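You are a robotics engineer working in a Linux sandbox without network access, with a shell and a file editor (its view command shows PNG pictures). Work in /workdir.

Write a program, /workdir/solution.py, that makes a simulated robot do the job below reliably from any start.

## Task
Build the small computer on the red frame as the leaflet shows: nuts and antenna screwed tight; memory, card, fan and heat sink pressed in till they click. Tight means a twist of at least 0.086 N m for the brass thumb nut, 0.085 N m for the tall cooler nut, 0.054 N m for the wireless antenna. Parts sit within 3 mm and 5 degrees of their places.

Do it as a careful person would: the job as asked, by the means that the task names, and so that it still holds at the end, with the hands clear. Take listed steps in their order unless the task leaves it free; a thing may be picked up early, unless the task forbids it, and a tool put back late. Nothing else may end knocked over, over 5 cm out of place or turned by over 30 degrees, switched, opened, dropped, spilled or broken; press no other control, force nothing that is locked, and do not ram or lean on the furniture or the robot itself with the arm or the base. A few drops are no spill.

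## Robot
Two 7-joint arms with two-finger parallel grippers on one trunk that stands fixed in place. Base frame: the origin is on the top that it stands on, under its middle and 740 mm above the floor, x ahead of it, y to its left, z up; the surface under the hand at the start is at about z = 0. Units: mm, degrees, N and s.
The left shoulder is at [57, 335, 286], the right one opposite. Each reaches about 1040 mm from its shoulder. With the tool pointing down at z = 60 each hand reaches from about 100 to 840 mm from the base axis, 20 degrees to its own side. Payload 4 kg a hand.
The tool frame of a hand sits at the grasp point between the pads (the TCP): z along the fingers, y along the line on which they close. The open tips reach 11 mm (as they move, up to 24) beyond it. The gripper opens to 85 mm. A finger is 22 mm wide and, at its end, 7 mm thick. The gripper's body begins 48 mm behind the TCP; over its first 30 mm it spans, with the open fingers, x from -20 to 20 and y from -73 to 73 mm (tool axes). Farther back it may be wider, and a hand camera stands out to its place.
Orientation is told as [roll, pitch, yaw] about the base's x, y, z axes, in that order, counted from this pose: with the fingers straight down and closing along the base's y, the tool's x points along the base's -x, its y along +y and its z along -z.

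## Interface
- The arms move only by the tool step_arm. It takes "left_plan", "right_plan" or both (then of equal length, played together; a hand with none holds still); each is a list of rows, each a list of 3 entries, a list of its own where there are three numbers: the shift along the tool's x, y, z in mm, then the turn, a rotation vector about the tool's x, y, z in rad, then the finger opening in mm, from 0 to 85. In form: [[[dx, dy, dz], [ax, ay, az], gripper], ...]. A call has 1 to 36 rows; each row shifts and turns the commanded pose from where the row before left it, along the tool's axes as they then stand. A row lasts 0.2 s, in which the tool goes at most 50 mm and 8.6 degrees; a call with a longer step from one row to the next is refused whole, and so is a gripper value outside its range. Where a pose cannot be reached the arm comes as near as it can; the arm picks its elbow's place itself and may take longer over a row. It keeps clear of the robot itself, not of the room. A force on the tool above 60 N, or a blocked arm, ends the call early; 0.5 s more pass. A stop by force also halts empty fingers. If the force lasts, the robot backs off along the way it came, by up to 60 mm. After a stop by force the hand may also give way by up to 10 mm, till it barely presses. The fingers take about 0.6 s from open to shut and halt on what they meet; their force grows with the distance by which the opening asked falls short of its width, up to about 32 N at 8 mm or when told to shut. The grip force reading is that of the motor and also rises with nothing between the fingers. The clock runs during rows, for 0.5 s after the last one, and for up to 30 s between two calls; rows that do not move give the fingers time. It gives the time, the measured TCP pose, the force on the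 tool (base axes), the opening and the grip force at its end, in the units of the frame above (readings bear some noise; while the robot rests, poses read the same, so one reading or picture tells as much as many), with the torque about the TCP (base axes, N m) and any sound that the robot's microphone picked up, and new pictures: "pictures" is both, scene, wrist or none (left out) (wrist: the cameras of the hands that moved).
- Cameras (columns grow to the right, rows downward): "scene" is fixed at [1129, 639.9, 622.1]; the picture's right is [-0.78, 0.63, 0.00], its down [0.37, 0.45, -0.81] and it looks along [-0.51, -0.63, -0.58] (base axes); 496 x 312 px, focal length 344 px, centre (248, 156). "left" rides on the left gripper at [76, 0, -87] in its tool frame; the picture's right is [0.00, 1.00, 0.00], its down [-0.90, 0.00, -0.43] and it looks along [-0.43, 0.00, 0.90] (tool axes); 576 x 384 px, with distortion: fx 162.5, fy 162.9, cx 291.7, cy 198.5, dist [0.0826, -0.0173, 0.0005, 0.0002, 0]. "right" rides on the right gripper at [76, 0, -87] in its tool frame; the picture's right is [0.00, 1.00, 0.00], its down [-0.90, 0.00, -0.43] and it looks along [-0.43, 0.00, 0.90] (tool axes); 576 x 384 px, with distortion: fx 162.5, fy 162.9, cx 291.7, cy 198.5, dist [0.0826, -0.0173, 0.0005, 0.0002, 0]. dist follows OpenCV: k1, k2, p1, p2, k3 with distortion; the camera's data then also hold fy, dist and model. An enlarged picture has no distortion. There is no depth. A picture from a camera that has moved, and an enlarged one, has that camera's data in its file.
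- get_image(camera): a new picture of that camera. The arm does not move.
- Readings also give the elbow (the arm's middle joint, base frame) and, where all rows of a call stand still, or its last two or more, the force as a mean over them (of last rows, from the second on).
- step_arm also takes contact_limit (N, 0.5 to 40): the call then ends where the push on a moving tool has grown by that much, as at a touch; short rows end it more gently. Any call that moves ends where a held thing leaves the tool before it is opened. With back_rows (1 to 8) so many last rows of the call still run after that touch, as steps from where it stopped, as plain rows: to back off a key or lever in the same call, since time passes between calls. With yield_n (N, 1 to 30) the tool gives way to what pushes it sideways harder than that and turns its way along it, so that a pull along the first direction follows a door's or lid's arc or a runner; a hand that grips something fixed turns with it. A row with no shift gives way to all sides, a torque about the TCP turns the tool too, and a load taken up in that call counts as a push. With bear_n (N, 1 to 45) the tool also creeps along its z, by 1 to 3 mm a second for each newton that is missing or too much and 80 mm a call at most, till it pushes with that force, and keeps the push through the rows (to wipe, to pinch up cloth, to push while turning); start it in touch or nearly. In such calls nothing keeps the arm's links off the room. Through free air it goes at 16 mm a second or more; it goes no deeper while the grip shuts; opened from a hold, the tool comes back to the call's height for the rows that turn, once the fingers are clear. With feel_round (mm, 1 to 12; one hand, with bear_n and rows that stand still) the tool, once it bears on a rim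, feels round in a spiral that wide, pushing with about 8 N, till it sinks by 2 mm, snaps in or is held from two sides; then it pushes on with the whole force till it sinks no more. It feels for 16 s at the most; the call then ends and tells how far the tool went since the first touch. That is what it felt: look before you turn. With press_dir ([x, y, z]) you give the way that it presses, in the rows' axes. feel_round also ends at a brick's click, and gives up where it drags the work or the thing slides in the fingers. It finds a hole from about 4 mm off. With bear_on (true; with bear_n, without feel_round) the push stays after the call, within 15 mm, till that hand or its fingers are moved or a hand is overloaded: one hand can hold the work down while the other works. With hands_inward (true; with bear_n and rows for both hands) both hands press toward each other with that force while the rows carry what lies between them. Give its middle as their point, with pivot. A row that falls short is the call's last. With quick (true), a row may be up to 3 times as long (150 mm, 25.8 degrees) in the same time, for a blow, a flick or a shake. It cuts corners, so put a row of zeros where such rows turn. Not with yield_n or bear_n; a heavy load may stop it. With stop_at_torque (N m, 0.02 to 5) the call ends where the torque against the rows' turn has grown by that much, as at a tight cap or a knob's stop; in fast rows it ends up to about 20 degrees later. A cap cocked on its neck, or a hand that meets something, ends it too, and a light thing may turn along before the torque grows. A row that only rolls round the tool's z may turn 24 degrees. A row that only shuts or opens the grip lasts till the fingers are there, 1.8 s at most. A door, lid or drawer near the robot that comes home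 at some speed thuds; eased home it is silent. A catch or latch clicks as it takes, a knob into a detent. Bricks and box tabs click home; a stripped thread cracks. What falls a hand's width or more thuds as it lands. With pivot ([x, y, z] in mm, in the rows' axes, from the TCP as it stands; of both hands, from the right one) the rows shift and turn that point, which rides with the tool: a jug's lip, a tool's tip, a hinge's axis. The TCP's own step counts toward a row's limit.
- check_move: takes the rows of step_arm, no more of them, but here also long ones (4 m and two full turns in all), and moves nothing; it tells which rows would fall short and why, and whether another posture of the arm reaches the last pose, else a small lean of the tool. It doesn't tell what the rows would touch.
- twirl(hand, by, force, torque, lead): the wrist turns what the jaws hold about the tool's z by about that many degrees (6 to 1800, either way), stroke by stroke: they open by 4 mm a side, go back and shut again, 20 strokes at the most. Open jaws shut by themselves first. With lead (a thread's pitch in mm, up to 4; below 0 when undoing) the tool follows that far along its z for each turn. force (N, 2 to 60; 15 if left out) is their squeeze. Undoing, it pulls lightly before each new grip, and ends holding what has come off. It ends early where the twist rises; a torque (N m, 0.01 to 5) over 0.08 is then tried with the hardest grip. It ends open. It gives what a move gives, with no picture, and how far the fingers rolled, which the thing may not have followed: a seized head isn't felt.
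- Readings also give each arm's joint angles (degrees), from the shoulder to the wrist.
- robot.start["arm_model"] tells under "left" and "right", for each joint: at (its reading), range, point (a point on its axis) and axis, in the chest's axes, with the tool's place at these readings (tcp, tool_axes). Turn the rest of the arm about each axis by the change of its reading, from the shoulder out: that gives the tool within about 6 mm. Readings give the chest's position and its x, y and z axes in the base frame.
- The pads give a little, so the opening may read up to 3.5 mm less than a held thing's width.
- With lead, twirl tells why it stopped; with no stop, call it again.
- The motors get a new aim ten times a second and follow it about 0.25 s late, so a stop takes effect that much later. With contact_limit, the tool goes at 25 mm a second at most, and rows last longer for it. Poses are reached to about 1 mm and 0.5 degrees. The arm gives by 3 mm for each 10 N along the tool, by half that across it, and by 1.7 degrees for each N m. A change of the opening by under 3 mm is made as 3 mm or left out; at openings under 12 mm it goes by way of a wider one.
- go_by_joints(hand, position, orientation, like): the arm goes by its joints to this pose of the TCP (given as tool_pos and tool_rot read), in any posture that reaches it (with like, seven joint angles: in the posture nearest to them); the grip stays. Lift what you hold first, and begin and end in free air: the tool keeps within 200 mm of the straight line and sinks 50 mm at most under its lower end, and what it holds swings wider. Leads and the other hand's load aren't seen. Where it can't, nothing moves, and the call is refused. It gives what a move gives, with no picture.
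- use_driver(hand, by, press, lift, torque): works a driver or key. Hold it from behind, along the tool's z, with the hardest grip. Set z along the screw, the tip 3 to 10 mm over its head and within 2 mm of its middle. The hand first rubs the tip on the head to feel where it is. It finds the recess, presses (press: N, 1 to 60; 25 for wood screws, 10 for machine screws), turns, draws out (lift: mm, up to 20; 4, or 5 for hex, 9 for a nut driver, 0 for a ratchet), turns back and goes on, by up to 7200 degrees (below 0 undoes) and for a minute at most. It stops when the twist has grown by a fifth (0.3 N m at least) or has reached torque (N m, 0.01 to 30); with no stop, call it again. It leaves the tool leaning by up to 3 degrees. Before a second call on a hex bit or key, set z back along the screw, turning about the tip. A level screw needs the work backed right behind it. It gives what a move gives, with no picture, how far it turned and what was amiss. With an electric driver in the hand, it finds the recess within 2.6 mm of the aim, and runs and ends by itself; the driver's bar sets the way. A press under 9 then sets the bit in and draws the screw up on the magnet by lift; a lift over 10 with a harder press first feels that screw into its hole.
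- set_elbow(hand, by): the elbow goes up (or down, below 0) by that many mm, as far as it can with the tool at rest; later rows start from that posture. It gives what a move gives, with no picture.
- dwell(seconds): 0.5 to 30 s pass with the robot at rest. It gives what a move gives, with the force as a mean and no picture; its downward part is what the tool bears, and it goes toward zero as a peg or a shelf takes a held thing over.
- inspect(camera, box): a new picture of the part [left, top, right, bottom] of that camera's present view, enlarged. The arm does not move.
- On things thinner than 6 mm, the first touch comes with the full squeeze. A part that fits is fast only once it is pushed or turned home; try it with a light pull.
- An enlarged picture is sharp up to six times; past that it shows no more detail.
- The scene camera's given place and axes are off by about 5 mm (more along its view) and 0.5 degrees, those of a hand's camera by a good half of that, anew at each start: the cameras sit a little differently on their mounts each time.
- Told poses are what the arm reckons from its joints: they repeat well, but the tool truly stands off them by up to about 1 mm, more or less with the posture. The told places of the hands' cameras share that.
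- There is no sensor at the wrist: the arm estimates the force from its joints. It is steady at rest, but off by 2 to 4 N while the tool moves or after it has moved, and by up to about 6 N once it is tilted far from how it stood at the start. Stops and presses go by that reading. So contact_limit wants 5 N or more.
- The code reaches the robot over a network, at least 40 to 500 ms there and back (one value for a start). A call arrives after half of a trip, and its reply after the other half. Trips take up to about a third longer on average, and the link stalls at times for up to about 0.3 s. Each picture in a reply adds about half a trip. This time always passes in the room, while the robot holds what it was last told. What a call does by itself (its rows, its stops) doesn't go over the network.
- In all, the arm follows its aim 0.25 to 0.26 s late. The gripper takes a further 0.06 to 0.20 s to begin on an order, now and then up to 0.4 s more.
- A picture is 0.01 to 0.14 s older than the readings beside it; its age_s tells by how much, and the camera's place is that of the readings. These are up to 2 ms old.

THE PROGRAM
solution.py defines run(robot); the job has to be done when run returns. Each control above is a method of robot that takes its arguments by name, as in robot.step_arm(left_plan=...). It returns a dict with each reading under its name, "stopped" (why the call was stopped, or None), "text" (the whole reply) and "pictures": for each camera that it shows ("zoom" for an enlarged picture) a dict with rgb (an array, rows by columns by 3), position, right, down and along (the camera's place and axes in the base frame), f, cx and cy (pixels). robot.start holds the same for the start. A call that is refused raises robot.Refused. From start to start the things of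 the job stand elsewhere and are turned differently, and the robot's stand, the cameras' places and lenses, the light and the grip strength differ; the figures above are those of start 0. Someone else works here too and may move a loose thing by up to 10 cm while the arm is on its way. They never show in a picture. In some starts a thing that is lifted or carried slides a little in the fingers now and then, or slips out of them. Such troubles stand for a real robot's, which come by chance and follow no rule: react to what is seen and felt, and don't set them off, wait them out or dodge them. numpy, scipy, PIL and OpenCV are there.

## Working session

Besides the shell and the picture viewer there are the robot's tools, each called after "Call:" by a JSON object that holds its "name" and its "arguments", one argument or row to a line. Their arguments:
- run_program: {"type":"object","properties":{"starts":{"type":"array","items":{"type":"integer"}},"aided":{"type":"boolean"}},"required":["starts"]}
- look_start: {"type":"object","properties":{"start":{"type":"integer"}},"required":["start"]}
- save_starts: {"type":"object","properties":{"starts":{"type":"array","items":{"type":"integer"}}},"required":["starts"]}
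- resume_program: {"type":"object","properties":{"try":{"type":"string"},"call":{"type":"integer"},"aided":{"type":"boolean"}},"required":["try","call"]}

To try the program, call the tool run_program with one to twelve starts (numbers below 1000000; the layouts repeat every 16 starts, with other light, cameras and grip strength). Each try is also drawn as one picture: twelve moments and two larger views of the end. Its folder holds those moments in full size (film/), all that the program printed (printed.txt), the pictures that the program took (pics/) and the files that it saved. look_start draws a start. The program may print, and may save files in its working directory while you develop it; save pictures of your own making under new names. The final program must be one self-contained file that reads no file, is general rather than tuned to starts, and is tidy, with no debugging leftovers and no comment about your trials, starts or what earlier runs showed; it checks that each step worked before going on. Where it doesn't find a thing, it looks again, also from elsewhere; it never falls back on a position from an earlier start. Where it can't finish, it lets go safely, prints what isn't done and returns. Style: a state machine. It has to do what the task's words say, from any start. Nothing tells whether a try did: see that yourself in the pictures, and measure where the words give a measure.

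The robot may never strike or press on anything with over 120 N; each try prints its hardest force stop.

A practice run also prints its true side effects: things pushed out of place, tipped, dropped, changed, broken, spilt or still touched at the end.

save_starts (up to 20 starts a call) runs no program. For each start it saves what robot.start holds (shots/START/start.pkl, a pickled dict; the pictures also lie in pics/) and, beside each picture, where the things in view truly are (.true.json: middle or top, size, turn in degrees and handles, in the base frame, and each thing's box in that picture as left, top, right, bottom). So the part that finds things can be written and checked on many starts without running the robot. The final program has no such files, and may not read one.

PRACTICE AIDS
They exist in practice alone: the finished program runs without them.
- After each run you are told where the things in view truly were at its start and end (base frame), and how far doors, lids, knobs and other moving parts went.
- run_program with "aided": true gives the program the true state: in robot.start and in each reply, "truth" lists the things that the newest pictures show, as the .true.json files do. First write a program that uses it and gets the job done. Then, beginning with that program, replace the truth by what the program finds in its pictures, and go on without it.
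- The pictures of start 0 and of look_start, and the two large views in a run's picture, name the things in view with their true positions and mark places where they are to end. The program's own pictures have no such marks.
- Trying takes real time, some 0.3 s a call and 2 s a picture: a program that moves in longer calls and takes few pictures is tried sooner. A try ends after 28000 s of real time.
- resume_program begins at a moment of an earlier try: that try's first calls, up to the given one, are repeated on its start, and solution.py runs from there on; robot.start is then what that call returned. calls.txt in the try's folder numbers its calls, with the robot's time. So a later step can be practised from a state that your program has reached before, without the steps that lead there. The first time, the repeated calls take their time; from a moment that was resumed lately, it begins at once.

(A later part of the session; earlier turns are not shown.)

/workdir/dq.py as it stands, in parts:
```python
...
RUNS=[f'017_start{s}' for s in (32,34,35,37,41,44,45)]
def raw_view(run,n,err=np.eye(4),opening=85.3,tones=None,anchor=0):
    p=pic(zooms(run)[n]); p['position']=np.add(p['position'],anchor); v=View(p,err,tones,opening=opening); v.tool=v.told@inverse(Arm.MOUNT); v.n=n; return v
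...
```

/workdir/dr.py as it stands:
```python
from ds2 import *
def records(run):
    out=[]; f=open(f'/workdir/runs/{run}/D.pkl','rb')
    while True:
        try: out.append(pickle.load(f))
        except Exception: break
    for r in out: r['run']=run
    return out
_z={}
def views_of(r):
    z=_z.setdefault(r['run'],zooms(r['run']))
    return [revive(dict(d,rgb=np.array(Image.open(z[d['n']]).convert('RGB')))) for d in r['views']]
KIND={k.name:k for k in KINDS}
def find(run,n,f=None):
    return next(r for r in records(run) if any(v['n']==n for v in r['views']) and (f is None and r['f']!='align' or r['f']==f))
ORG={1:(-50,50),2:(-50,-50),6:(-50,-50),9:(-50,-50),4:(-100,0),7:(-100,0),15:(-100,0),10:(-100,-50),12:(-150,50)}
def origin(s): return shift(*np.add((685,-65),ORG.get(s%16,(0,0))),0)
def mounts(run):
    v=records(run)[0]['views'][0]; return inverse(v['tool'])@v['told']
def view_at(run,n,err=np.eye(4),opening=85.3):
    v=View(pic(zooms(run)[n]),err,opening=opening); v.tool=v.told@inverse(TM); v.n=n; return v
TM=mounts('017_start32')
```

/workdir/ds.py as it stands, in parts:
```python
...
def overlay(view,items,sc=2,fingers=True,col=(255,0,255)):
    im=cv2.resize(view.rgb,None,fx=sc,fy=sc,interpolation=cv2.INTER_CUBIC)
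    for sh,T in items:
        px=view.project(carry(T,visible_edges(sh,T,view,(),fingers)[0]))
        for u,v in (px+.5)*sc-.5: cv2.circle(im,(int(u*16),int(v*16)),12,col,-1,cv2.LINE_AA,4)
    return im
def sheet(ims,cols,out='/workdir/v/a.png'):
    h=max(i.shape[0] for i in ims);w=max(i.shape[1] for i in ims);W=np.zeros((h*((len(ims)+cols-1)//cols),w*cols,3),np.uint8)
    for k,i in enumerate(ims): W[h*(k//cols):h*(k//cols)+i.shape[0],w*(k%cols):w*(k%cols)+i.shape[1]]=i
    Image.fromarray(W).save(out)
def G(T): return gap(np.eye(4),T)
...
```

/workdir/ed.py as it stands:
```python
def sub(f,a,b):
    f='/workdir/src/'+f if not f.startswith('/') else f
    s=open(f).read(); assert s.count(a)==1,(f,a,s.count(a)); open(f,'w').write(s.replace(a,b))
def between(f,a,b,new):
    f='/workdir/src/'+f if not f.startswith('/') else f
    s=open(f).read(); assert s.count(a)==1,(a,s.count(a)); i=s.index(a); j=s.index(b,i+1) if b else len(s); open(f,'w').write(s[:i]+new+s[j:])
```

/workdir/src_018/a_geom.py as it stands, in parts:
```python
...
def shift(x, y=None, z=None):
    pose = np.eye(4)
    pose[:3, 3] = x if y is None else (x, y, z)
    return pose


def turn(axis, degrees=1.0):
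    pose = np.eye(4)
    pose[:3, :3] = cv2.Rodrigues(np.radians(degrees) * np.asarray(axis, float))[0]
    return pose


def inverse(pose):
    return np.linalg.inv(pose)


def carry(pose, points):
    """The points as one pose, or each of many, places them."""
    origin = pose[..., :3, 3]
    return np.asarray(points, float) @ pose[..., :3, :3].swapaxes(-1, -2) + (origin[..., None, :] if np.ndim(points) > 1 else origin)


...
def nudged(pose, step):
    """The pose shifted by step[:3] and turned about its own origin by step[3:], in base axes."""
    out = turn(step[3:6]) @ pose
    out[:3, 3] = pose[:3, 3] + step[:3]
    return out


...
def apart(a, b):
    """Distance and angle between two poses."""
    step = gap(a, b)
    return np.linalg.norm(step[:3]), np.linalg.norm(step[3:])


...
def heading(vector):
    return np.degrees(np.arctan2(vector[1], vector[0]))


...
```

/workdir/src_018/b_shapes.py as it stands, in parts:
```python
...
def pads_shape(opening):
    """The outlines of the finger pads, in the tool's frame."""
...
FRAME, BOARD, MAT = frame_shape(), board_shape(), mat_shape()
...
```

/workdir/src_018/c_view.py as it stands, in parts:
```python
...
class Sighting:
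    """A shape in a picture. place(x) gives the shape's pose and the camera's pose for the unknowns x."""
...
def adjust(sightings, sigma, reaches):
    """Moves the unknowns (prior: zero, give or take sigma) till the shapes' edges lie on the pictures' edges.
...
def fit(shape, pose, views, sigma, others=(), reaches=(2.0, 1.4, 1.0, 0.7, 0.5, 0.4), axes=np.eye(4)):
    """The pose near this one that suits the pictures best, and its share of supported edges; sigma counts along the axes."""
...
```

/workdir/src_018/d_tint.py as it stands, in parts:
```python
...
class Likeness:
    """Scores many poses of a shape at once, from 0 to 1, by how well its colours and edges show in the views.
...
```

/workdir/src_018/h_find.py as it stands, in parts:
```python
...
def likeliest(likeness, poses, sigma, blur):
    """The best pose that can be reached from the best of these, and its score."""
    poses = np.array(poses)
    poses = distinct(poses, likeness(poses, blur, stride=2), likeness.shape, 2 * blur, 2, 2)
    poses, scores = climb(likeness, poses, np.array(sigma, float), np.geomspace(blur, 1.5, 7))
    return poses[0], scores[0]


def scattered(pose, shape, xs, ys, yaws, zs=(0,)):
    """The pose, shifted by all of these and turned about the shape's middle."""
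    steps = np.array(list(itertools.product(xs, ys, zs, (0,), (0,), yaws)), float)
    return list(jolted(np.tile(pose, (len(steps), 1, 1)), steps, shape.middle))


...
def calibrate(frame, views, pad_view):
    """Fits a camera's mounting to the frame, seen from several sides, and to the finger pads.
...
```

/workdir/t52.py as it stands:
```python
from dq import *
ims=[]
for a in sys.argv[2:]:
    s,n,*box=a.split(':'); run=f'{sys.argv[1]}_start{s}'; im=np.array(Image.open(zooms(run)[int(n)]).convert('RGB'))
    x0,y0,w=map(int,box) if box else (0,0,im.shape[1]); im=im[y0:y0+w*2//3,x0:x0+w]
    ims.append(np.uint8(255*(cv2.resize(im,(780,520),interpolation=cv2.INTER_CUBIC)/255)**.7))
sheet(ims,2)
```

```bash
cd /workdir && cat > t60.py <<'E'
from dq import *
R=[f'018_start{s}' for s in (48,50,51,53,54,59,60,61,63)]
for run in R:
    s=int(run[9:])
    for k in (0,1):
        vs=[raw_view(run,20*k+i) for i in range(5)]
        e,F,sup=calibrate(origin(s),vs[:4],vs[4])
        print(re.sub(' +',' ',f'{run} {"lr"[k]} err {G(e)} frame {G(inverse(origin(s))@F)} {sup:.2f}'))
    print('   used', G(inverse(origin(s))@records(run)[0]['bench']['frame']))
E
OMP_NUM_THREADS=1 python3 t60.py; cat ds.py
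```

```text
018_start48 l err [ 0.94 2.52 0.62 -0.14 -0.78 1.23] frame [-3.85 -2.82 -0.2 0.15 0.08 -1.47] 0.65
018_start48 r err [ 1.79 -5.01 -6.8 -0.17 -0.1 0.22] frame [-0.44 0.14 -0.47 0.06 -0.04 -0.14] 0.91
   used [-3.74 -2.72  0.    0.    0.   -1.42]
018_start50 l err [ 1.81 -1.59 5.26 -0.06 0.11 0.3 ] frame [ 0.25 0.31 0.21 -0.05 -0.17 0.06] 0.85
018_start50 r err [ 0.51 -1.76 -0.22 0.26 -0.36 -0.23] frame [ 1.81 -0.05 -0.8 -0.04 -0.2 -0.08] 0.88
   used [0.25 0.33 0.   0.   0.   0.08]
018_start51 l err [-2.45 1.24 1.12 0.25 -0.21 -0.04] frame [-0.27 -0.08 -0.67 -0.12 -0.01 0.08] 0.81
018_start51 r err [ 2.38 0.22 5.13 -0.18 -0.18 0.2 ] frame [-0.13 -0.52 0.12 -0.04 0.03 -0.17] 0.88
   used [-0.27 -0.08  0.    0.    0.    0.08]
018_start53 l err [ 0.81 1.83 1.29 0.02 -0.58 -0.03] frame [ 0.06 0.21 0.22 -0.11 0.02 0.08] 0.86
018_start53 r err [ 0.38 -2.58 -4.6 -0.11 -0.2 0.34] frame [ 0.03 -1.05 -0.68 -0.07 0.05 -0.17] 0.92
   used [0.06 0.21 0.   0.   0.   0.07]
018_start54 l err [ 1.94 -1.14 -0.56 0.17 -0.37 -0.04] frame [-0.26 -0.44 0.24 -0.08 0.08 0.03] 0.90
018_start54 r err [-1.32 -2.11 -2.59 0.17 0.01 -0.14] frame [-0.85 -0.12 -0.83 -0.1 -0.02 0.06] 0.90
   used [-0.28 -0.45  0.    0.    0.    0.03]
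018_start59 l err [-2.38 -4.45 -3.54 -0.05 0.12 -0.16] frame [ 0.12 0.66 0.39 -0.02 -0.04 0.31] 0.86
018_start59 r err [ 1.7 -0.05 5.63 -0.36 -0.04 -0.06] frame [-0.62 1.26 -1.07 0.03 0.03 -0.22] 0.89
   used [0.1  0.68 0.   0.   0.   0.32]
018_start60 l err [ 0.92 -0.77 3.09 0.14 0.05 0.36] frame [ 0.17 -0.07 0.18 -0.02 -0.07 0.08] 0.88
018_start60 r err [ 1.66 -6.68 -3.6 -0.12 0.08 -0.3 ] frame [-0.48 0.8 -0.51 0.11 -0.07 0.02] 0.90
   used [ 0.17 -0.08  0.    0.    0.    0.08]
018_start61 l err [-0.7 -1.12 1.86 -0.09 -0.08 -0.2 ] frame [ 0.24 -0.01 0.16 -0.03 -0.05 0.06] 0.82
018_start61 r err [ 2.1 0.74 -3.08 -0.05 -0.22 0.08] frame [ 0.74 -0.29 -0.67 0.01 -0.02 -0.17] 0.78
   used [ 0.24 -0.01  0.    0.    0.    0.06]
018_start63 l err [-1.13 0.06 1.56 -0.13 0.18 0.03] frame [ 0.62 0.39 0.6 -0.02 -0.09 0.06] 0.89
018_start63 r err [-0.6 -0.44 -1.74 -0.14 -0.33 0.21] frame [ 1.02 0.07 -0.57 0.04 -0.1 -0.27] 0.89
   used [0.6  0.38 0.   0.   0.   0.05]
import glob,pickle,json,time,sys
for f in sorted(glob.glob('/workdir/src/*.py')): exec(compile(open(f).read(),f,'exec'))
from PIL import Image
np.set_printoptions(precision=2,suppress=True,linewidth=170)
def revive(d,mount=None):
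    v=View.__new__(View); v.tones=None; v.__dict__.update({k:x for k,x in d.items() if x is not None or k=='tool'})
    if mount is not None: v.pose=v.told@mount
    v.eye=v.pose[:3,3]
    return v
SETS={int(f.split('start')[1].split('/')[0]):f for f in sorted(glob.glob('/workdir/runs/*/C.pkl'))}
def load(s): return pickle.load(open(SETS[s],'rb'))
def truth(s):
    out={}
    for f in glob.glob(f'/workdir/shots/{s%16}/pics/*.true.json'):
        for t in json.load(open(f))['things']: out[(t['name'],tuple(t['centre']))]=t
    out.update(load(s)['truth']); return list(out.values())
def overlay(view,items,sc=2,fingers=True,col=(255,0,255)):
    im=cv2.resize(view.rgb,None,fx=sc,fy=sc,interpolation=cv2.INTER_CUBIC)
    for sh,T in items:
        px=view.project(carry(T,visible_edges(sh,T,view,(),fingers)[0]))
        for u,v in (px+.5)*sc-.5: cv2.circle(im,(int(u*16),int(v*16)),12,col,-1,cv2.LINE_AA,4)
    return im
def sheet(ims,cols,out='/workdir/v/a.png'):
    h=max(i.shape[0] for i in ims);w=max(i.shape[1] for i in ims);W=np.zeros((h*((len(ims)+cols-1)//cols),w*cols,3),np.uint8)
    for k,i in enumerate(ims): W[h*(k//cols):h*(k//cols)+i.shape[0],w*(k%cols):w*(k%cols)+i.shape[1]]=i
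    Image.fromarray(W).save(out)
def G(T): return gap(np.eye(4),T)
def joint_measure(build,par,free,groups,sigT,reaches=(1.5,1.2,1,.8,.6,.5,.4,.4),fingers=True,sigp=1.5,quiet=False):
    """groups: list of (T,[views]) or (T,[views],others); shared shape parameters"""
    par=dict(par); Ts=[g[0] for g in groups]; n=len(free); N=n+6*len(groups)
    sig=np.array([sigp]*n+list(sigT)*len(groups),float); acc=np.zeros(N)
    for reach in reaches:
        sh=build(par); alt=[build({**par,k:par[k]+1e-3}) for k in free]; J=[];M=[];W=[];L=[]
        for gi,g in enumerate(groups):
            T=Ts[gi]
            for v in g[1]:
                eye=carry(inverse(T),v.eye); P,Tn=sh.edges(eye); pl=carry(T,P)
                keep=v.sees(pl,g[2] if len(g)>2 else (),fingers)&~piercing(T,sh.solids,pl,v.eye)
                if keep.sum()<4: continue
                px=v.project(pl[keep]); al=unit(v.project(carry(T,P[keep]+.1*Tn[keep]))-px); nn=al[:,::-1]*(1,-1)
                lim=max(1.5,reach*v.scale(pl[keep].mean(0))); m,w=match_edges(v,px,nn,lim)
                j=np.zeros((keep.sum(),N))
                for a in range(6): j[:,n+6*gi+a]=((v.project(carry(nudged(T,np.eye(6)[a]*1e-3),P[keep]))-px)*nn).sum(1)/1e-3
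                for a,s in enumerate(alt):
                    Q=s.edges(eye)[0]
                    if len(Q)==len(P): j[:,a]=((v.project(carry(T,Q[keep]))-px)*nn).sum(1)/1e-3
                J.append(j);M.append(m);W.append(w**2);L.append(np.full(len(m),lim))
        J,M,W,L=map(np.concatenate,(J,M,W,L)); st=np.zeros(N); pr=acc.copy(); pr[:n]=0
        for _ in range(6):
            tr=.3*W/(1+((M-J@st)/(.4*L))**2)**2
            st=np.linalg.solve(J.T@(J*tr[:,None])+np.diag(sig**-2),J.T@(tr*M)-pr/sig**2)
        acc+=st
        for k,d in zip(free,st): par[k]+=d
        Ts=[nudged(T,st[n+6*i:n+6*i+6]) for i,T in enumerate(Ts)]
    if not quiet: print('support %.2f'%np.mean((abs(M)<.8*L)&(W>.15)),{k:round(float(par[k]),2) for k in free})
    return par,Ts
```

```bash
cd /workdir && cat > t61.py <<'E'
from dq import *
run='018_start48'; s=48
vs=[raw_view(run,i) for i in range(5)]
adj=adjust
def noted(*a):
    r=adj(*a); print(np.round(r[0],2),r[1]); return r
globals()['adjust']=noted
import dq
calibrate.__globals__['adjust']=noted
e,F,sup=calibrate(origin(s),vs[:4],vs[4])
vs=[raw_view(run,i,e) for i in range(5)]
sheet([overlay(v,[(FRAME,F)],sc=1.4,col=(0,255,255)) for v in vs[:4]],2)
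E
OMP_NUM_THREADS=1 python3 t61.py
```

```text
[ 0.5  -0.13 -1.67 -0.18  0.33 -0.19] 0.8485639686684073
[-0.61  2.47 -0.57 -0.07 -0.45  1.24  0.11  0.98 -0.    0.12 -0.01 -1.36] 0.6119221411192214
[ 1.54  0.04  1.14 -0.07 -0.34 -0.01  0.29 -0.03 -0.2   0.03  0.08 -0.06] 0.6455696202531646
```

View /workdir/v/a.png

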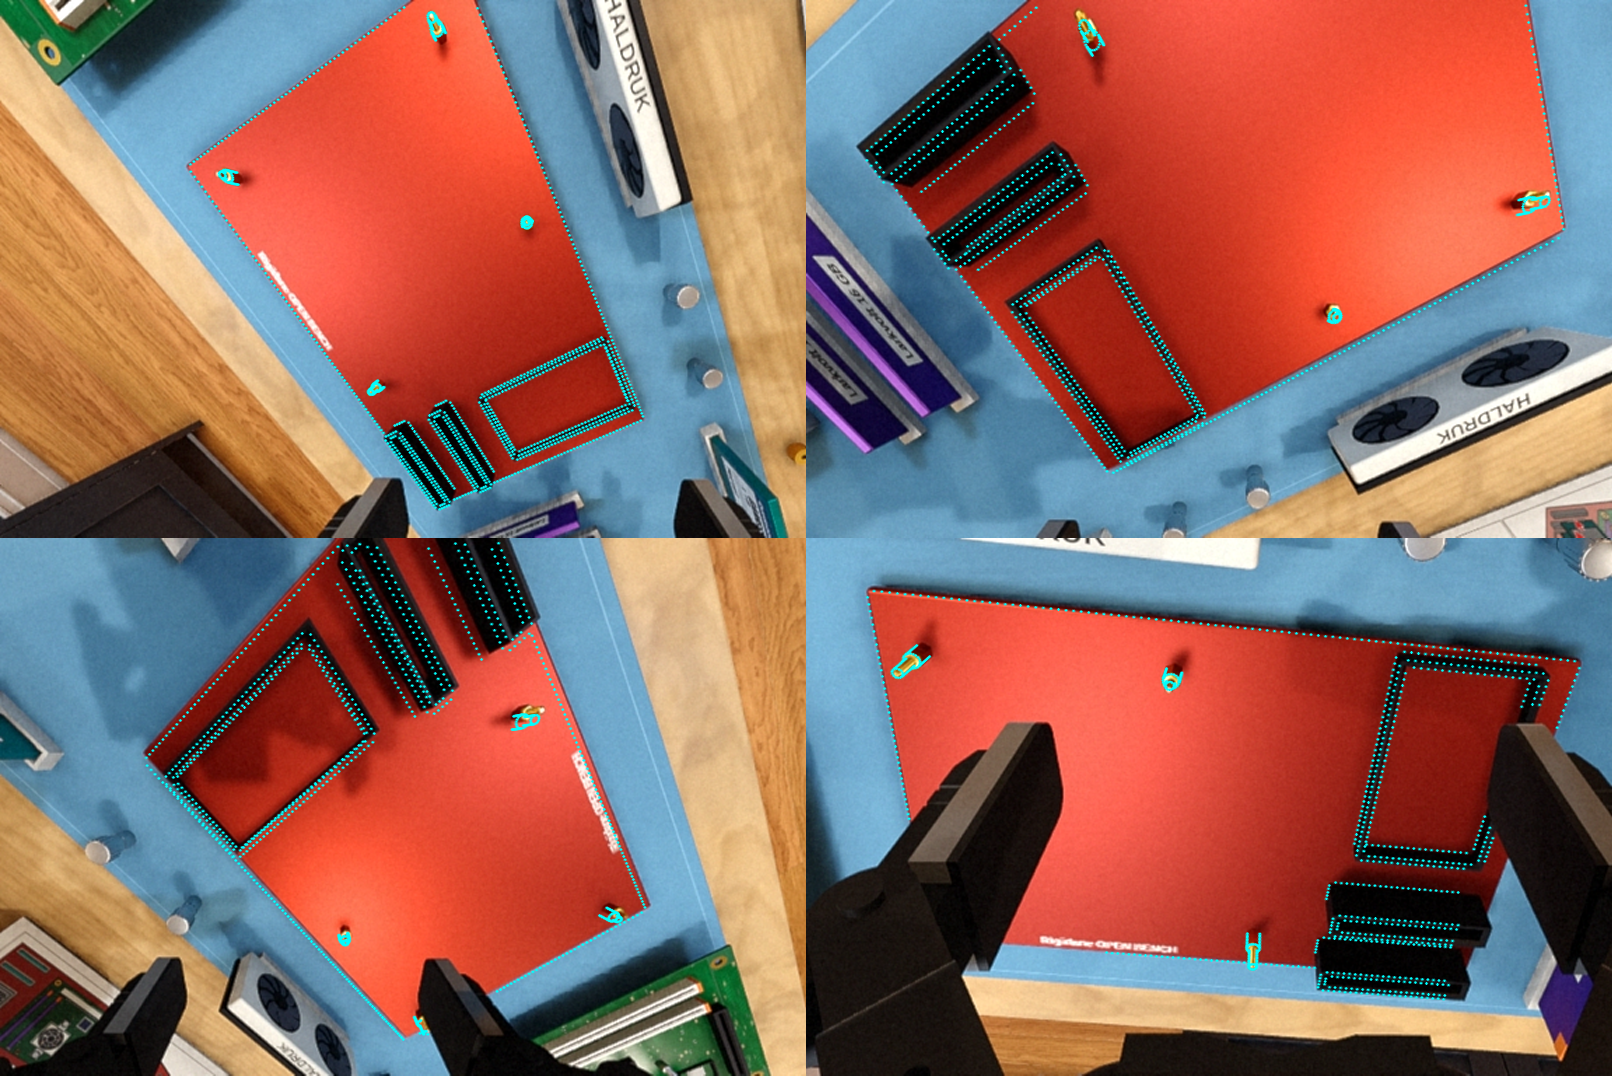

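```bash
cd /workdir && cat ed.py; cat > t62.py <<'E'
from dq import *
def calibrate2(frame, views, pad_view):
    near, seen = range(-20, 21, 10), []
    for view in views:
        pose = likeliest(Likeness(FRAME, [view]), scattered(frame, FRAME, near, near, (-4, 0, 4), near), (5, 5, 5, 0, 0, 2), 6)[0]
        seen.append(fit(FRAME, pose, [view], (9, 9, 9, 0.4, 0.4, 3), reaches=(6, 5, 4, 3, 2, 1.5))[0])
    slopes = np.vstack([np.c_[-view.told[:3, :3], np.eye(3, 2)] for view in views])
    middles = np.concatenate([carry(pose, FRAME.middle) - FRAME.middle * Z for pose in seen])
    x = np.linalg.lstsq(slopes, middles, rcond=None)[0]
    yaw = heading(np.median([pose[:3, 0] for pose in seen], 0))
    error, frame = shift(x[:3]), shift(*x[3:], 0) @ turn(Z, yaw) @ shift(-FRAME.middle * (1, 1, 0))
    if V: print(x, [G(inverse(frame)@p) for p in seen])
    for pad_views, height, reaches in (((), 0.1, (4, 3, 2.5, 2, 1.5, 1)), ((pad_view,), 1.0, (1.5, 1.2, 1, 0.7, 0.5, 0.4))):
        sightings = [Sighting(FRAME, view, lambda x, view=view: (nudged(frame, x[6:]), view.told @ nudged(error, x)))
                     for view in views]
        sightings += [Sighting(pads_shape(view.opening), view, lambda x, view=view: (view.tool, view.told @ nudged(error, x)),
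                               fingers=False) for view in pad_views]
        x, support = adjust(sightings, (3, 3, 6, 0.4, 0.4, 0.4, 5, 5, height, 0.1, 0.1, 1), reaches)
        error, frame = nudged(error, x), nudged(frame, x[6:])
    return error, frame, support
V=0
R=[f'018_start{s}' for s in (48,50,51,53,54,59,60,61,63)]+RUNS
rng=np.random.default_rng(0)
for run in R:
    s=int(run[9:])
    for k in (0,1):
        vs=[raw_view(run,20*k+i) for i in range(5)]
        t=time.time(); e,F,sup=calibrate2(origin(s),vs[:4],vs[4]); t=time.time()-t
        out=[]
        for _ in range(2):
            d=shift(rng.normal(0,3,3)); vs=[raw_view(run,20*k+i) for i in range(5)]
            for v in vs: v.told=v.told@e@d; v.pose=v.told; v.eye=v.pose[:3,3]
            st=nudged(origin(s),rng.normal(0,1,6)*(6,6,0,0,0,1.5))
            for f in (calibrate2,calibrate):
                e2,F2,s2=f(st,vs[:4],vs[4]); out.append('%.2f/%.1f'%(s2,apart(d@e2,np.eye(4))[0]))
        print(re.sub(' +',' ',f'{run} {"lr"[k]} err {G(e)} frame {G(inverse(origin(s))@F)} {sup:.2f} {t:.1f}s'),*out,flush=True)
E
OMP_NUM_THREADS=1 timeout 550 python3 t62.py
```

```text
def sub(f,a,b):
    f='/workdir/src/'+f if not f.startswith('/') else f
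    s=open(f).read(); assert s.count(a)==1,(f,a,s.count(a)); open(f,'w').write(s.replace(a,b))
def between(f,a,b,new):
    f='/workdir/src/'+f if not f.startswith('/') else f
    s=open(f).read(); assert s.count(a)==1,(a,s.count(a)); i=s.index(a); j=s.index(b,i+1) if b else len(s); open(f,'w').write(s[:i]+new+s[j:])
018_start48 l err [-0.35 2.99 1.58 -0.43 -0.31 -0.09] frame [-0.18 0.27 0.08 0.1 -0.06 -0.15] 0.86 2.4s 0.86/0.0 0.86/0.0 0.85/0.0 0.85/0.0
018_start48 r err [ 1.79 -5.01 -6.8 -0.17 -0.1 0.22] frame [-0.45 0.14 -0.47 0.05 -0.04 -0.14] 0.91 1.4s 0.92/0.0 0.92/0.0 0.91/0.0 0.91/0.0
018_start50 l err [ 1.81 -1.59 5.26 -0.06 0.11 0.3 ] frame [ 0.24 0.31 0.22 -0.05 -0.17 0.06] 0.85 1.9s 0.84/0.0 0.85/0.0 0.84/0.0 0.84/0.0
018_start50 r err [ 0.51 -1.76 -0.23 0.26 -0.36 -0.23] frame [ 1.81 -0.05 -0.8 -0.04 -0.2 -0.08] 0.89 1.8s 0.88/0.0 0.88/0.0 0.88/0.0 0.88/0.0
018_start51 l err [-2.45 1.24 1.12 0.25 -0.21 -0.04] frame [-0.26 -0.07 -0.67 -0.12 -0.01 0.08] 0.81 2.4s 0.81/0.0 0.81/0.0 0.81/0.0 0.81/0.0
018_start51 r err [ 2.38 0.22 5.13 -0.18 -0.18 0.2 ] frame [-0.13 -0.52 0.13 -0.04 0.03 -0.17] 0.88 2.7s 0.88/0.0 0.88/0.0 0.88/0.0 0.88/0.0
018_start53 l err [ 0.81 1.83 1.29 0.02 -0.58 -0.03] frame [ 0.06 0.21 0.22 -0.11 0.02 0.08] 0.86 2.5s 0.84/0.0 0.53/3.9 0.86/0.0 0.86/0.0
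018_start53 r err [ 0.38 -2.58 -4.6 -0.11 -0.2 0.34] frame [ 0.03 -1.05 -0.68 -0.07 0.05 -0.17] 0.91 2.4s 0.91/0.0 0.91/0.0 0.91/0.0 0.91/0.0
018_start54 l err [ 1.94 -1.14 -0.56 0.17 -0.37 -0.04] frame [-0.26 -0.43 0.24 -0.08 0.08 0.03] 0.90 1.7s 0.90/0.0 0.90/0.0 0.90/0.0 0.90/0.0
018_start54 r err [-1.31 -2.11 -2.59 0.17 0.01 -0.14] frame [-0.86 -0.12 -0.83 -0.1 -0.02 0.05] 0.90 1.7s 0.89/0.0 0.89/0.0 0.90/0.0 0.90/0.0
018_start59 l err [-2.37 -4.45 -3.54 -0.05 0.12 -0.16] frame [ 0.12 0.66 0.39 -0.02 -0.04 0.31] 0.86 1.6s 0.86/0.1 0.86/0.1 0.86/0.1 0.86/0.0
018_start59 r err [ 1.7 -0.05 5.63 -0.36 -0.04 -0.06] frame [-0.62 1.25 -1.07 0.03 0.03 -0.22] 0.89 1.9s 0.89/0.0 0.89/0.0 0.88/0.0 0.88/0.0
018_start60 l err [ 0.92 -0.77 3.09 0.14 0.05 0.36] frame [ 0.17 -0.07 0.19 -0.02 -0.07 0.08] 0.88 2.2s 0.88/0.0 0.88/0.0 0.88/0.0 0.88/0.0
018_start60 r err [ 1.67 -6.68 -3.6 -0.12 0.08 -0.3 ] frame [-0.48 0.8 -0.51 0.1 -0.07 0.02] 0.90 1.6s 0.90/0.0 0.90/0.0 0.90/0.0 0.90/0.0
018_start61 l err [-0.71 -1.12 1.86 -0.09 -0.08 -0.2 ] frame [ 0.25 -0.01 0.16 -0.03 -0.05 0.06] 0.83 2.8s 0.83/0.0 0.83/0.0 0.83/0.0 0.83/0.0
018_start61 r err [ 2.1 0.74 -3.08 -0.05 -0.22 0.08] frame [ 0.75 -0.29 -0.68 0.01 -0.01 -0.17] 0.78 1.7s 0.78/0.1 0.78/0.0 0.78/0.1 0.78/0.1
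018_start63 l err [-1.13 0.06 1.56 -0.13 0.18 0.03] frame [ 0.62 0.39 0.6 -0.02 -0.09 0.06] 0.89 3.0s 0.89/0.0 0.89/0.0 0.89/0.0 0.89/0.0
018_start63 r err [-0.6 -0.44 -1.74 -0.14 -0.33 0.21] frame [ 1.02 0.07 -0.57 0.04 -0.1 -0.27] 0.90 2.4s 0.90/0.0 0.90/0.0 0.90/0.0 0.90/0.0
017_start32 l err [ 0.21 -3.09 -3.07 -0.06 -0.07 0.06] frame [ 0.4 0.59 0.22 0.06 -0.06 0.08] 0.85 2.3s 0.85/0.0 0.85/0.0 0.85/0.0 0.85/0.0
017_start32 r err [ 2.49 -1.58 -5.61 0.07 -0.18 0.31] frame [-0.92 0.59 -0.82 -0.01 0.01 -0.01] 0.90 3.2s 0.90/0.0 0.90/0.0 0.90/0.0 0.90/0.0
017_start34 l err [-0.38 1.71 -0.12 0.02 0.27 -0.4 ] frame [ 0.15 1.09 -0.24 -0.08 0.02 0.24] 0.87 1.9s 0.86/0.0 0.61/2.2 0.87/0.0 0.87/0.0
017_start34 r err [-0.75 -2.69 2.98 -0.04 -0.11 -0.06] frame [ 0.09 -0.32 -1.86 -0.11 0. -0.17] 0.87 2.4s 0.87/0.0 0.87/0.0 0.87/0.0 0.87/0.1
017_start35 l err [-1.95 2.13 -0.12 -0.16 0.03 -0.03] frame [-0.49 -0.65 -0.36 -0.06 -0.03 -0.03] 0.86 2.3s 0.85/0.0 0.85/0.0 0.86/0.0 0.85/0.0
017_start35 r err [ 5.1 -0.5 0.91 0.11 -0.12 0.24] frame [-0.14 -0.4 -0.5 -0.05 -0.03 -0.12] 0.88 1.5s 0.89/0.0 0.89/0.0 0.89/0.0 0.89/0.0
017_start37 l err [-0.42 1.45 2.86 -0.17 0.12 -0.1 ] frame [ 0.75 -0.07 0.86 0.05 -0.07 0.02] 0.86 2.0s 0.86/0.0 0.86/0.0 0.86/0.0 0.86/0.0
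017_start37 r err [ 1. 2.27 0.04 -0.02 0.33 -0.4 ] frame [-0.48 0.08 -0.84 0.09 -0.12 -0.06] 0.84 1.6s 0.84/0.0 0.84/0.0 0.83/0.0 0.83/0.0
017_start41 l err [ 0.57 -2.75 -7.86 0.3 0.2 -0.13] frame [-0.22 0.36 -0.97 -0.02 0.08 0.22] 0.88 2.7s 0.89/0.0 0.89/0.0 0.88/0.0 0.39/14.6
017_start41 r err [-0.12 -2.2 -3.04 -0.04 0.24 -0.3 ] frame [-0.05 0.74 -0.53 0.05 -0.09 -0.06] 0.87 2.4s 0.87/0.0 0.87/0.0 0.86/0.0 0.86/0.0
017_start44 l err [ 0.32 -1.44 -5.99 -0.19 -0.32 0.19] frame [-0.29 -0.03 0.32 -0.02 -0.04 -0.16] 0.88 2.3s 0.88/0.0 0.89/0.0 0.88/0.0 0.88/0.0
017_start44 r err [ 1.65 -0.37 -2.96 -0.16 -0.49 0.23] frame [-0.25 -1.81 -0.43 -0.14 -0.01 -0.16] 0.90 2.6s 0.90/0.0 0.90/0.0 0.90/0.0 0.90/0.0
017_start45 l err [-2.18 1.7 0.99 -0.16 0.14 -0.02] frame [ 0.2 -0.12 0.36 0.06 -0. -0.05] 0.83 2.5s 0.83/0.0 0.83/0.0 0.83/0.0 0.83/0.0
017_start45 r err [-1.26 -1.66 3.11 -0.19 0.09 -0.17] frame [-1.05 -1.46 -1.1 0.04 0.11 0.3 ] 0.88 1.6s 0.87/0.0 0.87/0.0 0.87/0.0 0.87/0.0
```

```bash
cd /workdir && cat > e1.py <<'E'
from ed import *
between('h_find.py',"    near = range(-20, 21, 10)\n    frame = likeliest","        sightings = [Sighting(FRAME, view, lambda","""    near, seen = range(-20, 21, 10), []
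    for view in views:
        pose = likeliest(Likeness(FRAME, [view]), scattered(frame, FRAME, near, near, (-4, 0, 4), near), (5, 5, 5, 0, 0, 2), 6)[0]
        seen.append(fit(FRAME, pose, [view], (9, 9, 9, 0.4, 0.4, 3), reaches=(6, 5, 4, 3, 2, 1.5))[0])
    # A first guess: the shift of the camera by which all views have the frame in one place on the table.
    slopes = np.vstack([np.c_[-view.told[:3, :3], np.eye(3, 2)] for view in views])
    x = np.linalg.lstsq(slopes, (carry(np.array(seen), FRAME.middle) - FRAME.middle * Z).ravel(), rcond=None)[0]
    error, support = shift(x[:3]), 0.0
    frame = shift(*x[3:], 0) @ turn(Z, heading(np.median(seen, 0)[:3, 0])) @ shift(-FRAME.middle * (1, 1, 0))
    for pad_views, height, reaches in (((), 0.1, (4, 3, 2.5, 2, 1.5, 1)), ((pad_view,), 1.0, (1.5, 1.2, 1, 0.7, 0.5, 0.4))):
""")
E
PYTHONPATH=/workdir python3 e1.py; OMP_NUM_THREADS=1 python3 t60.py | head -3; for s in 50 51; do python3 lg.py 018_start$s 0 9999 n | awk '/== choose processor/{p=1} /== choose cooler/{p=0} p' | cut -c1-170; done
```

```text
018_start48 l err [-0.35 2.99 1.58 -0.43 -0.31 -0.09] frame [-0.18 0.27 0.08 0.1 -0.06 -0.15] 0.86
018_start48 r err [ 1.79 -5.01 -6.8 -0.17 -0.1 0.22] frame [-0.45 0.14 -0.47 0.05 -0.04 -0.14] 0.91
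   used [-3.74 -2.72  0.    0.    0.   -1.42]
== choose processor t673
== locate processor t673
 MATCH processor True pic 92 0.92 [730.2 321.2 19 ] err [0.2 0.2] foot -0.0 yaw +0.1 tilt 0/0
== pick processor t686
 CONFIRM True pic 94 moved [-0.1 -0.2 0.1 0.4 -0 -0 ] err [0.1 0 ] foot -0.1 yaw +0.1 tilt 0/0
#250 t691 l 4 cl7} [730.4 321.3 43.1] [0.0 -0.5 90.3] F [-1.7 -1.5 2.4] w 42.9 J7 93.3 stops so far: 1
#251 t692 l 3 [731.3 320.8 46.2] [-0.2 -0.4 90.1] F [0.0 -1.0 5.8] w 0.0 J7 93.4 stops so far: 1
#252 t694 l 3 [730.5 320.8 42.6] [0.0 -0.4 90.1] F [-0.5 -1.4 1.1] w 42.9 J7 93.5 stops so far: 1
== set_back processor t694 the fingers did not shut on it
== recover processor t694
== locate processor t694
 MATCH processor True pic 95 0.89 [725.4 321.4 18.8] err [0.4 0.4] foot -0.2 yaw +0.5 tilt 0/0
== pick processor t700
 CONFIRM True pic 97 moved [-0.1 -0.3 0 0 -0 -0 ] err [0.3 0.1] foot -0.1 yaw +0.5 tilt 0/0
#259 t706 l 4 cl7} [724.5 321.0 42.3] [0.1 0.0 89.4] F [-0.4 -1.8 0.8] w 43.2 J7 94.0 stops so far: 1
#260 t708 l 3 [724.5 321.0 42.5] [0.1 0.0 89.4] F [-0.3 -1.7 0.9] w 34.9 J7 94.0 stops so far: 1
 FOLLOW pic 98 first err [1.3 0.1] foot -0.1 yaw +0.5 tilt 0/0
#262 t709 l 4 cl22} [724.8 321.2 60.9] [0.1 0.0 89.4] F [0.4 -1.0 0.4] w 34.9 J7 93.8 stops so far: 1
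== carry processor t709
== line_up processor t709
 FOLLOW pic 99 slid 0.1 0.4 err [0.5 -0 ] foot -0.2 yaw -0.4 tilt 0/1
 ALIGN True pic 99 sup 0.81 by [0.8 -0.1 0.1] frame [634.8 -71.6 0.1 0.2] err [0.1 0.1] foot +0.1 yaw +0.1 tilt 0/0
 FOLLOW pic 100 slid 0.2 0.4 err [-0.2 -0.3] foot +0.4 yaw -0.3 tilt 0/1
 ALIGN True pic 100 sup 0.82 by [-0.1 0.2 0.1] frame [634.7 -71.6 0.2 -0.2] err [0 0.1] foot +0.2 yaw -0.3 tilt 0/0
== seat processor t715
#268 t719 l 6 cl7} [609.8 -77.2 55.5] [0.0 0.0 89.7] F [-1.8 -1.6 5.5] w 34.9 J7 57.8 stops so far: 1
== let_go processor t719
 HEIGHT 0.3 rest 0.0 []
#269 t721 l 3 [609.7 -77.1 55.5] [0.0 -0.1 89.7] F [-1.2 -2.2 1.4] w 42.9 J7 57.8 stops so far: 1
#271 t724 l 3 [609.7 -77.2 68.6] [0.0 -0.1 89.7] F [-1.0 -2.4 0.5] w 42.9 J7 57.6 stops so far: 1
== verify processor t724
 ALIGN True pic 101 sup 0.81 by [-0.3 0.1 -0.4] frame [634.4 -71.4 -0.2 -0.1] err [-0.3 0.3] foot -0.2 yaw -0.2 tilt 0/0
 MATCH processor True pic 101 0.69 [609.7 -76.7 32.1] err [-0.3 0.3] foot +0.1 yaw -0.4 tilt 0/0
== mount processor t736
== choose processor t599
== locate processor t599
 MATCH processor True pic 83 0.95 [779.7 369.8 19.7] err [-0.3 -0.2] foot +0.7 yaw +0.0 tilt 0/0
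== pick processor t612
 CONFIRM True pic 85 moved [0.2 -0.2 0.1 -0 0 -0 ] err [-0.1 -0.4] foot +0.8 yaw +0.0 tilt 0/0
#216 t619 l 5 cl7} [777.5 369.2 42.9] [-0.1 5.1 179.9] F [0.1 -0.3 2.1] w 43.2 J7 13.6
#217 t620 l 3 [777.5 369.3 42.9] [-0.1 5.0 179.9] F [0.3 -0.3 2.2] w 34.9 J7 13.6
 FOLLOW pic 86 first err [-0.1 -0.4] foot +0.8 yaw +0.0 tilt 0/0
#219 t622 l 4 cl22} [776.9 369.0 60.8] [-0.1 5.1 179.9] F [-0.9 -0.8 0.9] w 34.9 J7 13.3
== carry processor t622
== put_down processor t622
 FOLLOW pic 87 slid 0.0 0.1 err [-0.2 -0.9] foot +0.6 yaw +0.1 tilt 0/0
#222 t628 l 5 cl7} [559.2 -210.3 33.0] [0.0 5.1 135.1] F [0.3 0.6 4.1] w 34.9 J7 3.8
== let_go processor t628
 HEIGHT -22.1 rest 0.0 []
#223 t630 l 3 [558.8 -210.0 29.2] [0.0 5.1 135.1] F [0.8 -0.9 1.0] w 44.0 J7 3.9
#225 t632 l 3 [559.9 -210.1 46.4] [0.0 5.1 135.1] F [0.1 -0.7 1.6] w 43.5 J7 3.6
== locate processor t632
 MATCH processor True pic 88 0.85 [561.3 -211.8 9.3] err [0.3 0.2] foot +0.3 yaw +0.1 tilt 0/0
== pick processor t644
 CONFIRM True pic 90 moved [0.1 0.1 0 -0.1 0.2 -0.1] err [0.4 0.3] foot +0.3 yaw +0.1 tilt 0/0
#233 t651 r 4 cl7} [561.8 -211.0 34.0] [0.0 -0.4 -134.8] F [0.8 -0.3 2.8] w 43.5 J7 21.3
#234 t652 r 3 [562.0 -210.4 36.3] [0.0 0.0 -134.8] F [-1.3 -0.2 7.0] w 0.0 J7 21.4
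#235 t654 r 3 [561.6 -210.6 36.3] [0.0 -0.2 -134.9] F [-1.2 -1.2 1.1] w 42.8 J7 21.3
== set_back processor t654 the fingers did not shut on it
== recover processor t654
== locate processor t654
 MATCH processor True pic 91 0.91 [558.5 -208.1 9.3] err [0.5 -0.1] foot +0.3 yaw -0.6 tilt 0/0
== pick processor t660
 CONFIRM True pic 93 moved [0.4 0.1 0 -0 -0 -0 ] err [0.9 0 ] foot +0.3 yaw -0.6 tilt 0/0
#242 t666 r 4 cl7} [559.6 -207.5 33.4] [-0.1 -0.2 -134.6] F [-0.3 -1.5 3.2] w 43.5 J7 21.4
#243 t668 r 3 [559.4 -207.3 33.9] [-0.2 0.2 -134.6] F [-1.5 -1.5 2.7] w 34.9 J7 21.6
 FOLLOW pic 94 first err [0.9 0 ] foot -0.7 yaw -0.6 tilt 0/0
#245 t669 r 4 cl22} [559.3 -207.8 51.9] [-0.2 0.2 -134.6] F [-0.7 -1.8 0.0] w 34.9 J7 22.0
== carry processor t669
== line_up processor t669
 FOLLOW pic 95 slid 1.1 1.9 err [-0.5 0.4] foot -0.2 yaw -0.5 tilt 2/0
 ALIGN True pic 95 sup 0.85 by [-0 -0.1 -0.1] frame [684.7 -65.6 0.1 -0.6] err [-0.4 -0.2] foot +0.1 yaw -0.4 tilt 0/0
 FOLLOW pic 96 slid 0.2 0.2 err [-0 -0.6] foot +0.9 yaw -0.6 tilt 0/2
 ALIGN True pic 96 sup 0.81 by [0.2 -0.1 0 ] frame [684.9 -65.7 0.1 -0.6] err [-0.3 -0.3] foot +0.1 yaw -0.4 tilt 0/0
== seat processor t675
#251 t678 r 6 cl7} [660.2 -69.7 56.8] [-0.1 1.6 -90.5] F [-1.7 -1.8 7.4] w 34.9 J7 56.5
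== let_go processor t678
 HEIGHT 1.2 rest 0.0 []
#252 t680 r 3 [659.9 -69.8 56.8] [-0.2 1.5 -90.5] F [-1.1 -1.2 1.9] w 43.5 J7 56.5
#254 t683 r 3 [659.9 -69.4 70.6] [-0.2 1.5 -90.5] F [-0.5 -1.0 0.4] w 43.5 J7 56.7
== verify processor t683
 ALIGN True pic 97 sup 0.87 by [-0 -0.2 0.1] frame [684.9 -65.9 0.2 -0.6] err [-0.3 -0.5] foot +0.2 yaw -0.3 tilt 0/0
 MATCH processor True pic 97 0.61 [659.1 -70.3 32.1] err [0.1 -0.3] foot +0.1 yaw -0.4 tilt 0/0
== mount processor t688
```

```bash
cd /workdir && sed -n '/^def board_shape/,/^def /p;/^def processor_shape/,/^def /p' src/b_shapes.py; grep -n "def tip_reach" -A48 src/b_shapes.py; OMP_NUM_THREADS=1 python3 t52.py 018 50:99 50:100 50:101 50:97
```

```text
def board_shape():
    shape, top = Shape(2.0), 1.6
    shape.solid((-85, 85), (-85, 85), (0, top))
    shape.square((-85.1, 85.1), (-85.1, 85.1), top)
    for xs, ys in (((-84, -52), (-60, 38)), ((2, 84), (-24, 38)), ((-70, 52), (52, 64)), ((52, 84), (-68, -56))):
        shape.paint('green', xs, ys, (top, top), 8)
    for y in (45.9, 69.9):
        shape.well(span(-12.9, 139.1), span(y, 9.0), (top, 8.3), span(-12.9, 130.5), span(y, 2.2), 'pale')
    shape.well(span(62, 9), span(-10, 93), (top, 9.0), span(62, 4.2), span(-10, 87.8), 'black')
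    for side in (-1, 1):
        shape.solid(span(36.2 + 13 * side, 2.6), span(-40, 28.6), (top, 5.0))
        shape.solid(span(36.2, 28.6), span(-40 + 13 * side, 2.6), (top, 5.0))
    shape.square(span(36.2, 12.3), span(-40, 12.3), 2.6)
    shape.box(span(-2.5, 74), span(-74, 21.2), (top, 31.4))
    shape.solid(span(-25, 46.8), span(-5, 46.8), (top, 4.7))
    shape.square(span(-25, 46.8), span(-5, 46.8), top)
    shape.square(span(-25, 38.3), span(-5, 38.3), 4.8)
    for side in (-1, 1):
        shape.solid(span(-25, 46.8), span(-5 + 22 * side, 2.8), (top, 7.3))
        shape.line((-48.4, -5 + 23.4 * side, 7.3), (-1.6, -5 + 23.4 * side, 7.3))
    shape.spacing = 1.2
    for x, y in POSTS:
        shape.ring(np.array([x, y, top]), 5.2)
        shape.ring(np.array([x, y, top]), 2.5)
    for x in (-65, 15):
        shape.rod(x, -5, (top, 9.2), 3.1, rims=(1,))
        shape.rod(x, -5, (9.2, 23.4), 2.0, rims=(1,))
        shape.solid(span(x, 2), span(-5, 2), (23, 26))
    for index in range(7):
        shape.rod(-55.7 + 9.93 * index, -50, (top, 8.7), 2.45, rims=(1,))
    shape.rod(-30.3, -74.6, (31.4, 36.5), 2.95)
    return shape


def thumb_nut_shape():
def processor_shape():
    shape = Shape(1.2)
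    for half, cut, low, high, edges in ((20.05, 6.3, 0, 1.4, (0.7,)), (17.6, 5.6, 1.4, 6, (6,))):
        shape.solid((-half, half), (cut - half, half), (low, high))
        shape.solid((-half, half - cut), (-half, half), (low, high))
        for z in edges:
            reach = half + 0.01
            shape.outline([(-reach, -reach, z), (reach - cut, -reach, z), (reach, cut - reach, z), (reach, reach, z), (-reach, reach, z)])
    shape.paint('steel', (-16, 16), (-4, 16), (6, 6), 7)
    shape.paint('steel', (-16, 2), (-16, -4), (6, 6), 7)
    shape.dab('brass', [(12.3 + along + inward, -12.3 + along - inward, 6) for along in (-2, -1, 0, 1, 2) for inward in (0, -0.8)])
    for along in (-12, -6, 0, 6, 12):
        shape.dab('green', [(along, 19, 1.4), (along, -19, 1.4), (19, along, 1.4), (-19, along, 1.4)])
    return shape


def heat_sink_shape():
257:def tip_reach(opening):
258-    """How far the finger tips stand beyond the TCP."""
259-    return np.sqrt(57.15 ** 2 - (opening / 2 - 4.9) ** 2) - 31.6
260-
261-
262-def finger_solids(opening, squeezed=None):
263-    """Boxes round the fingers and round their links, in the tool's frame, over the way from opening to squeezed."""
264-    squeezed = opening if squeezed is None else squeezed
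265-    tip, inner, half = tip_reach(squeezed), squeezed / 2, opening / 2
266-    fingers = (((-11, 11), (inner, half + 7), (tip - 38, tip)),
267-               ((-8, 8), (half + 6, half + 11), (tip - 14, tip - 5)),
268-               ((-8, 8), (half + 6, half + 14), (tip - 38, tip - 14)))
269-    links = (((-14, 14), (half + 3, half + 24), (tip - 55, tip - 33)),
270-             ((-20, 20), (max(half - 20, 3), max(half + 28, 55)), (-70, tip - 48)))
271-    return [np.array([[(xs[0], low, zs[0]), (xs[1], high, zs[1])] for xs, ys, zs in group for low, high in (ys, (-ys[1], -ys[0]))])
272-            for group in (fingers, links)]
273-
274-
275-PALM = np.array([[(-21, -58, -100), (21, 58, -48)], [(-33, -26, -100), (33, 26, -62)],
276-                 [(-57, -16, -116), (-33, 16, -86)], [(60, -13, -120), (100, 13, -82)]], float)
277-CUFF = np.array([[(-43, -25, -350), (43, 25, -84)], [(-25, -43, -350), (25, 43, -84)], [(38, -47, -168), (80, 47, -118)]], float)
278-
279-
280-def hand_solids(opening):
281-    return np.vstack([*finger_solids(opening), PALM, CUFF])
282-
283-
284-@lru_cache(None)
285-def hand_skin(opening, squeezed):
286-    """Points on the hand, in groups, each with how far a thing between its points may be from the nearest."""
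287-    fingers, links = finger_solids(opening, squeezed)
288-    return (skin(fingers, 4.5), 1.2), (skin(np.vstack([links, PALM]), 13), 6.0), (skin(CUFF, 32), 14.0)
289-
290-
291-FRAME, BOARD, MAT = frame_shape(), board_shape(), mat_shape()
292-LEAFLET_MARGIN, LEAFLET = leaflet_shapes()
```

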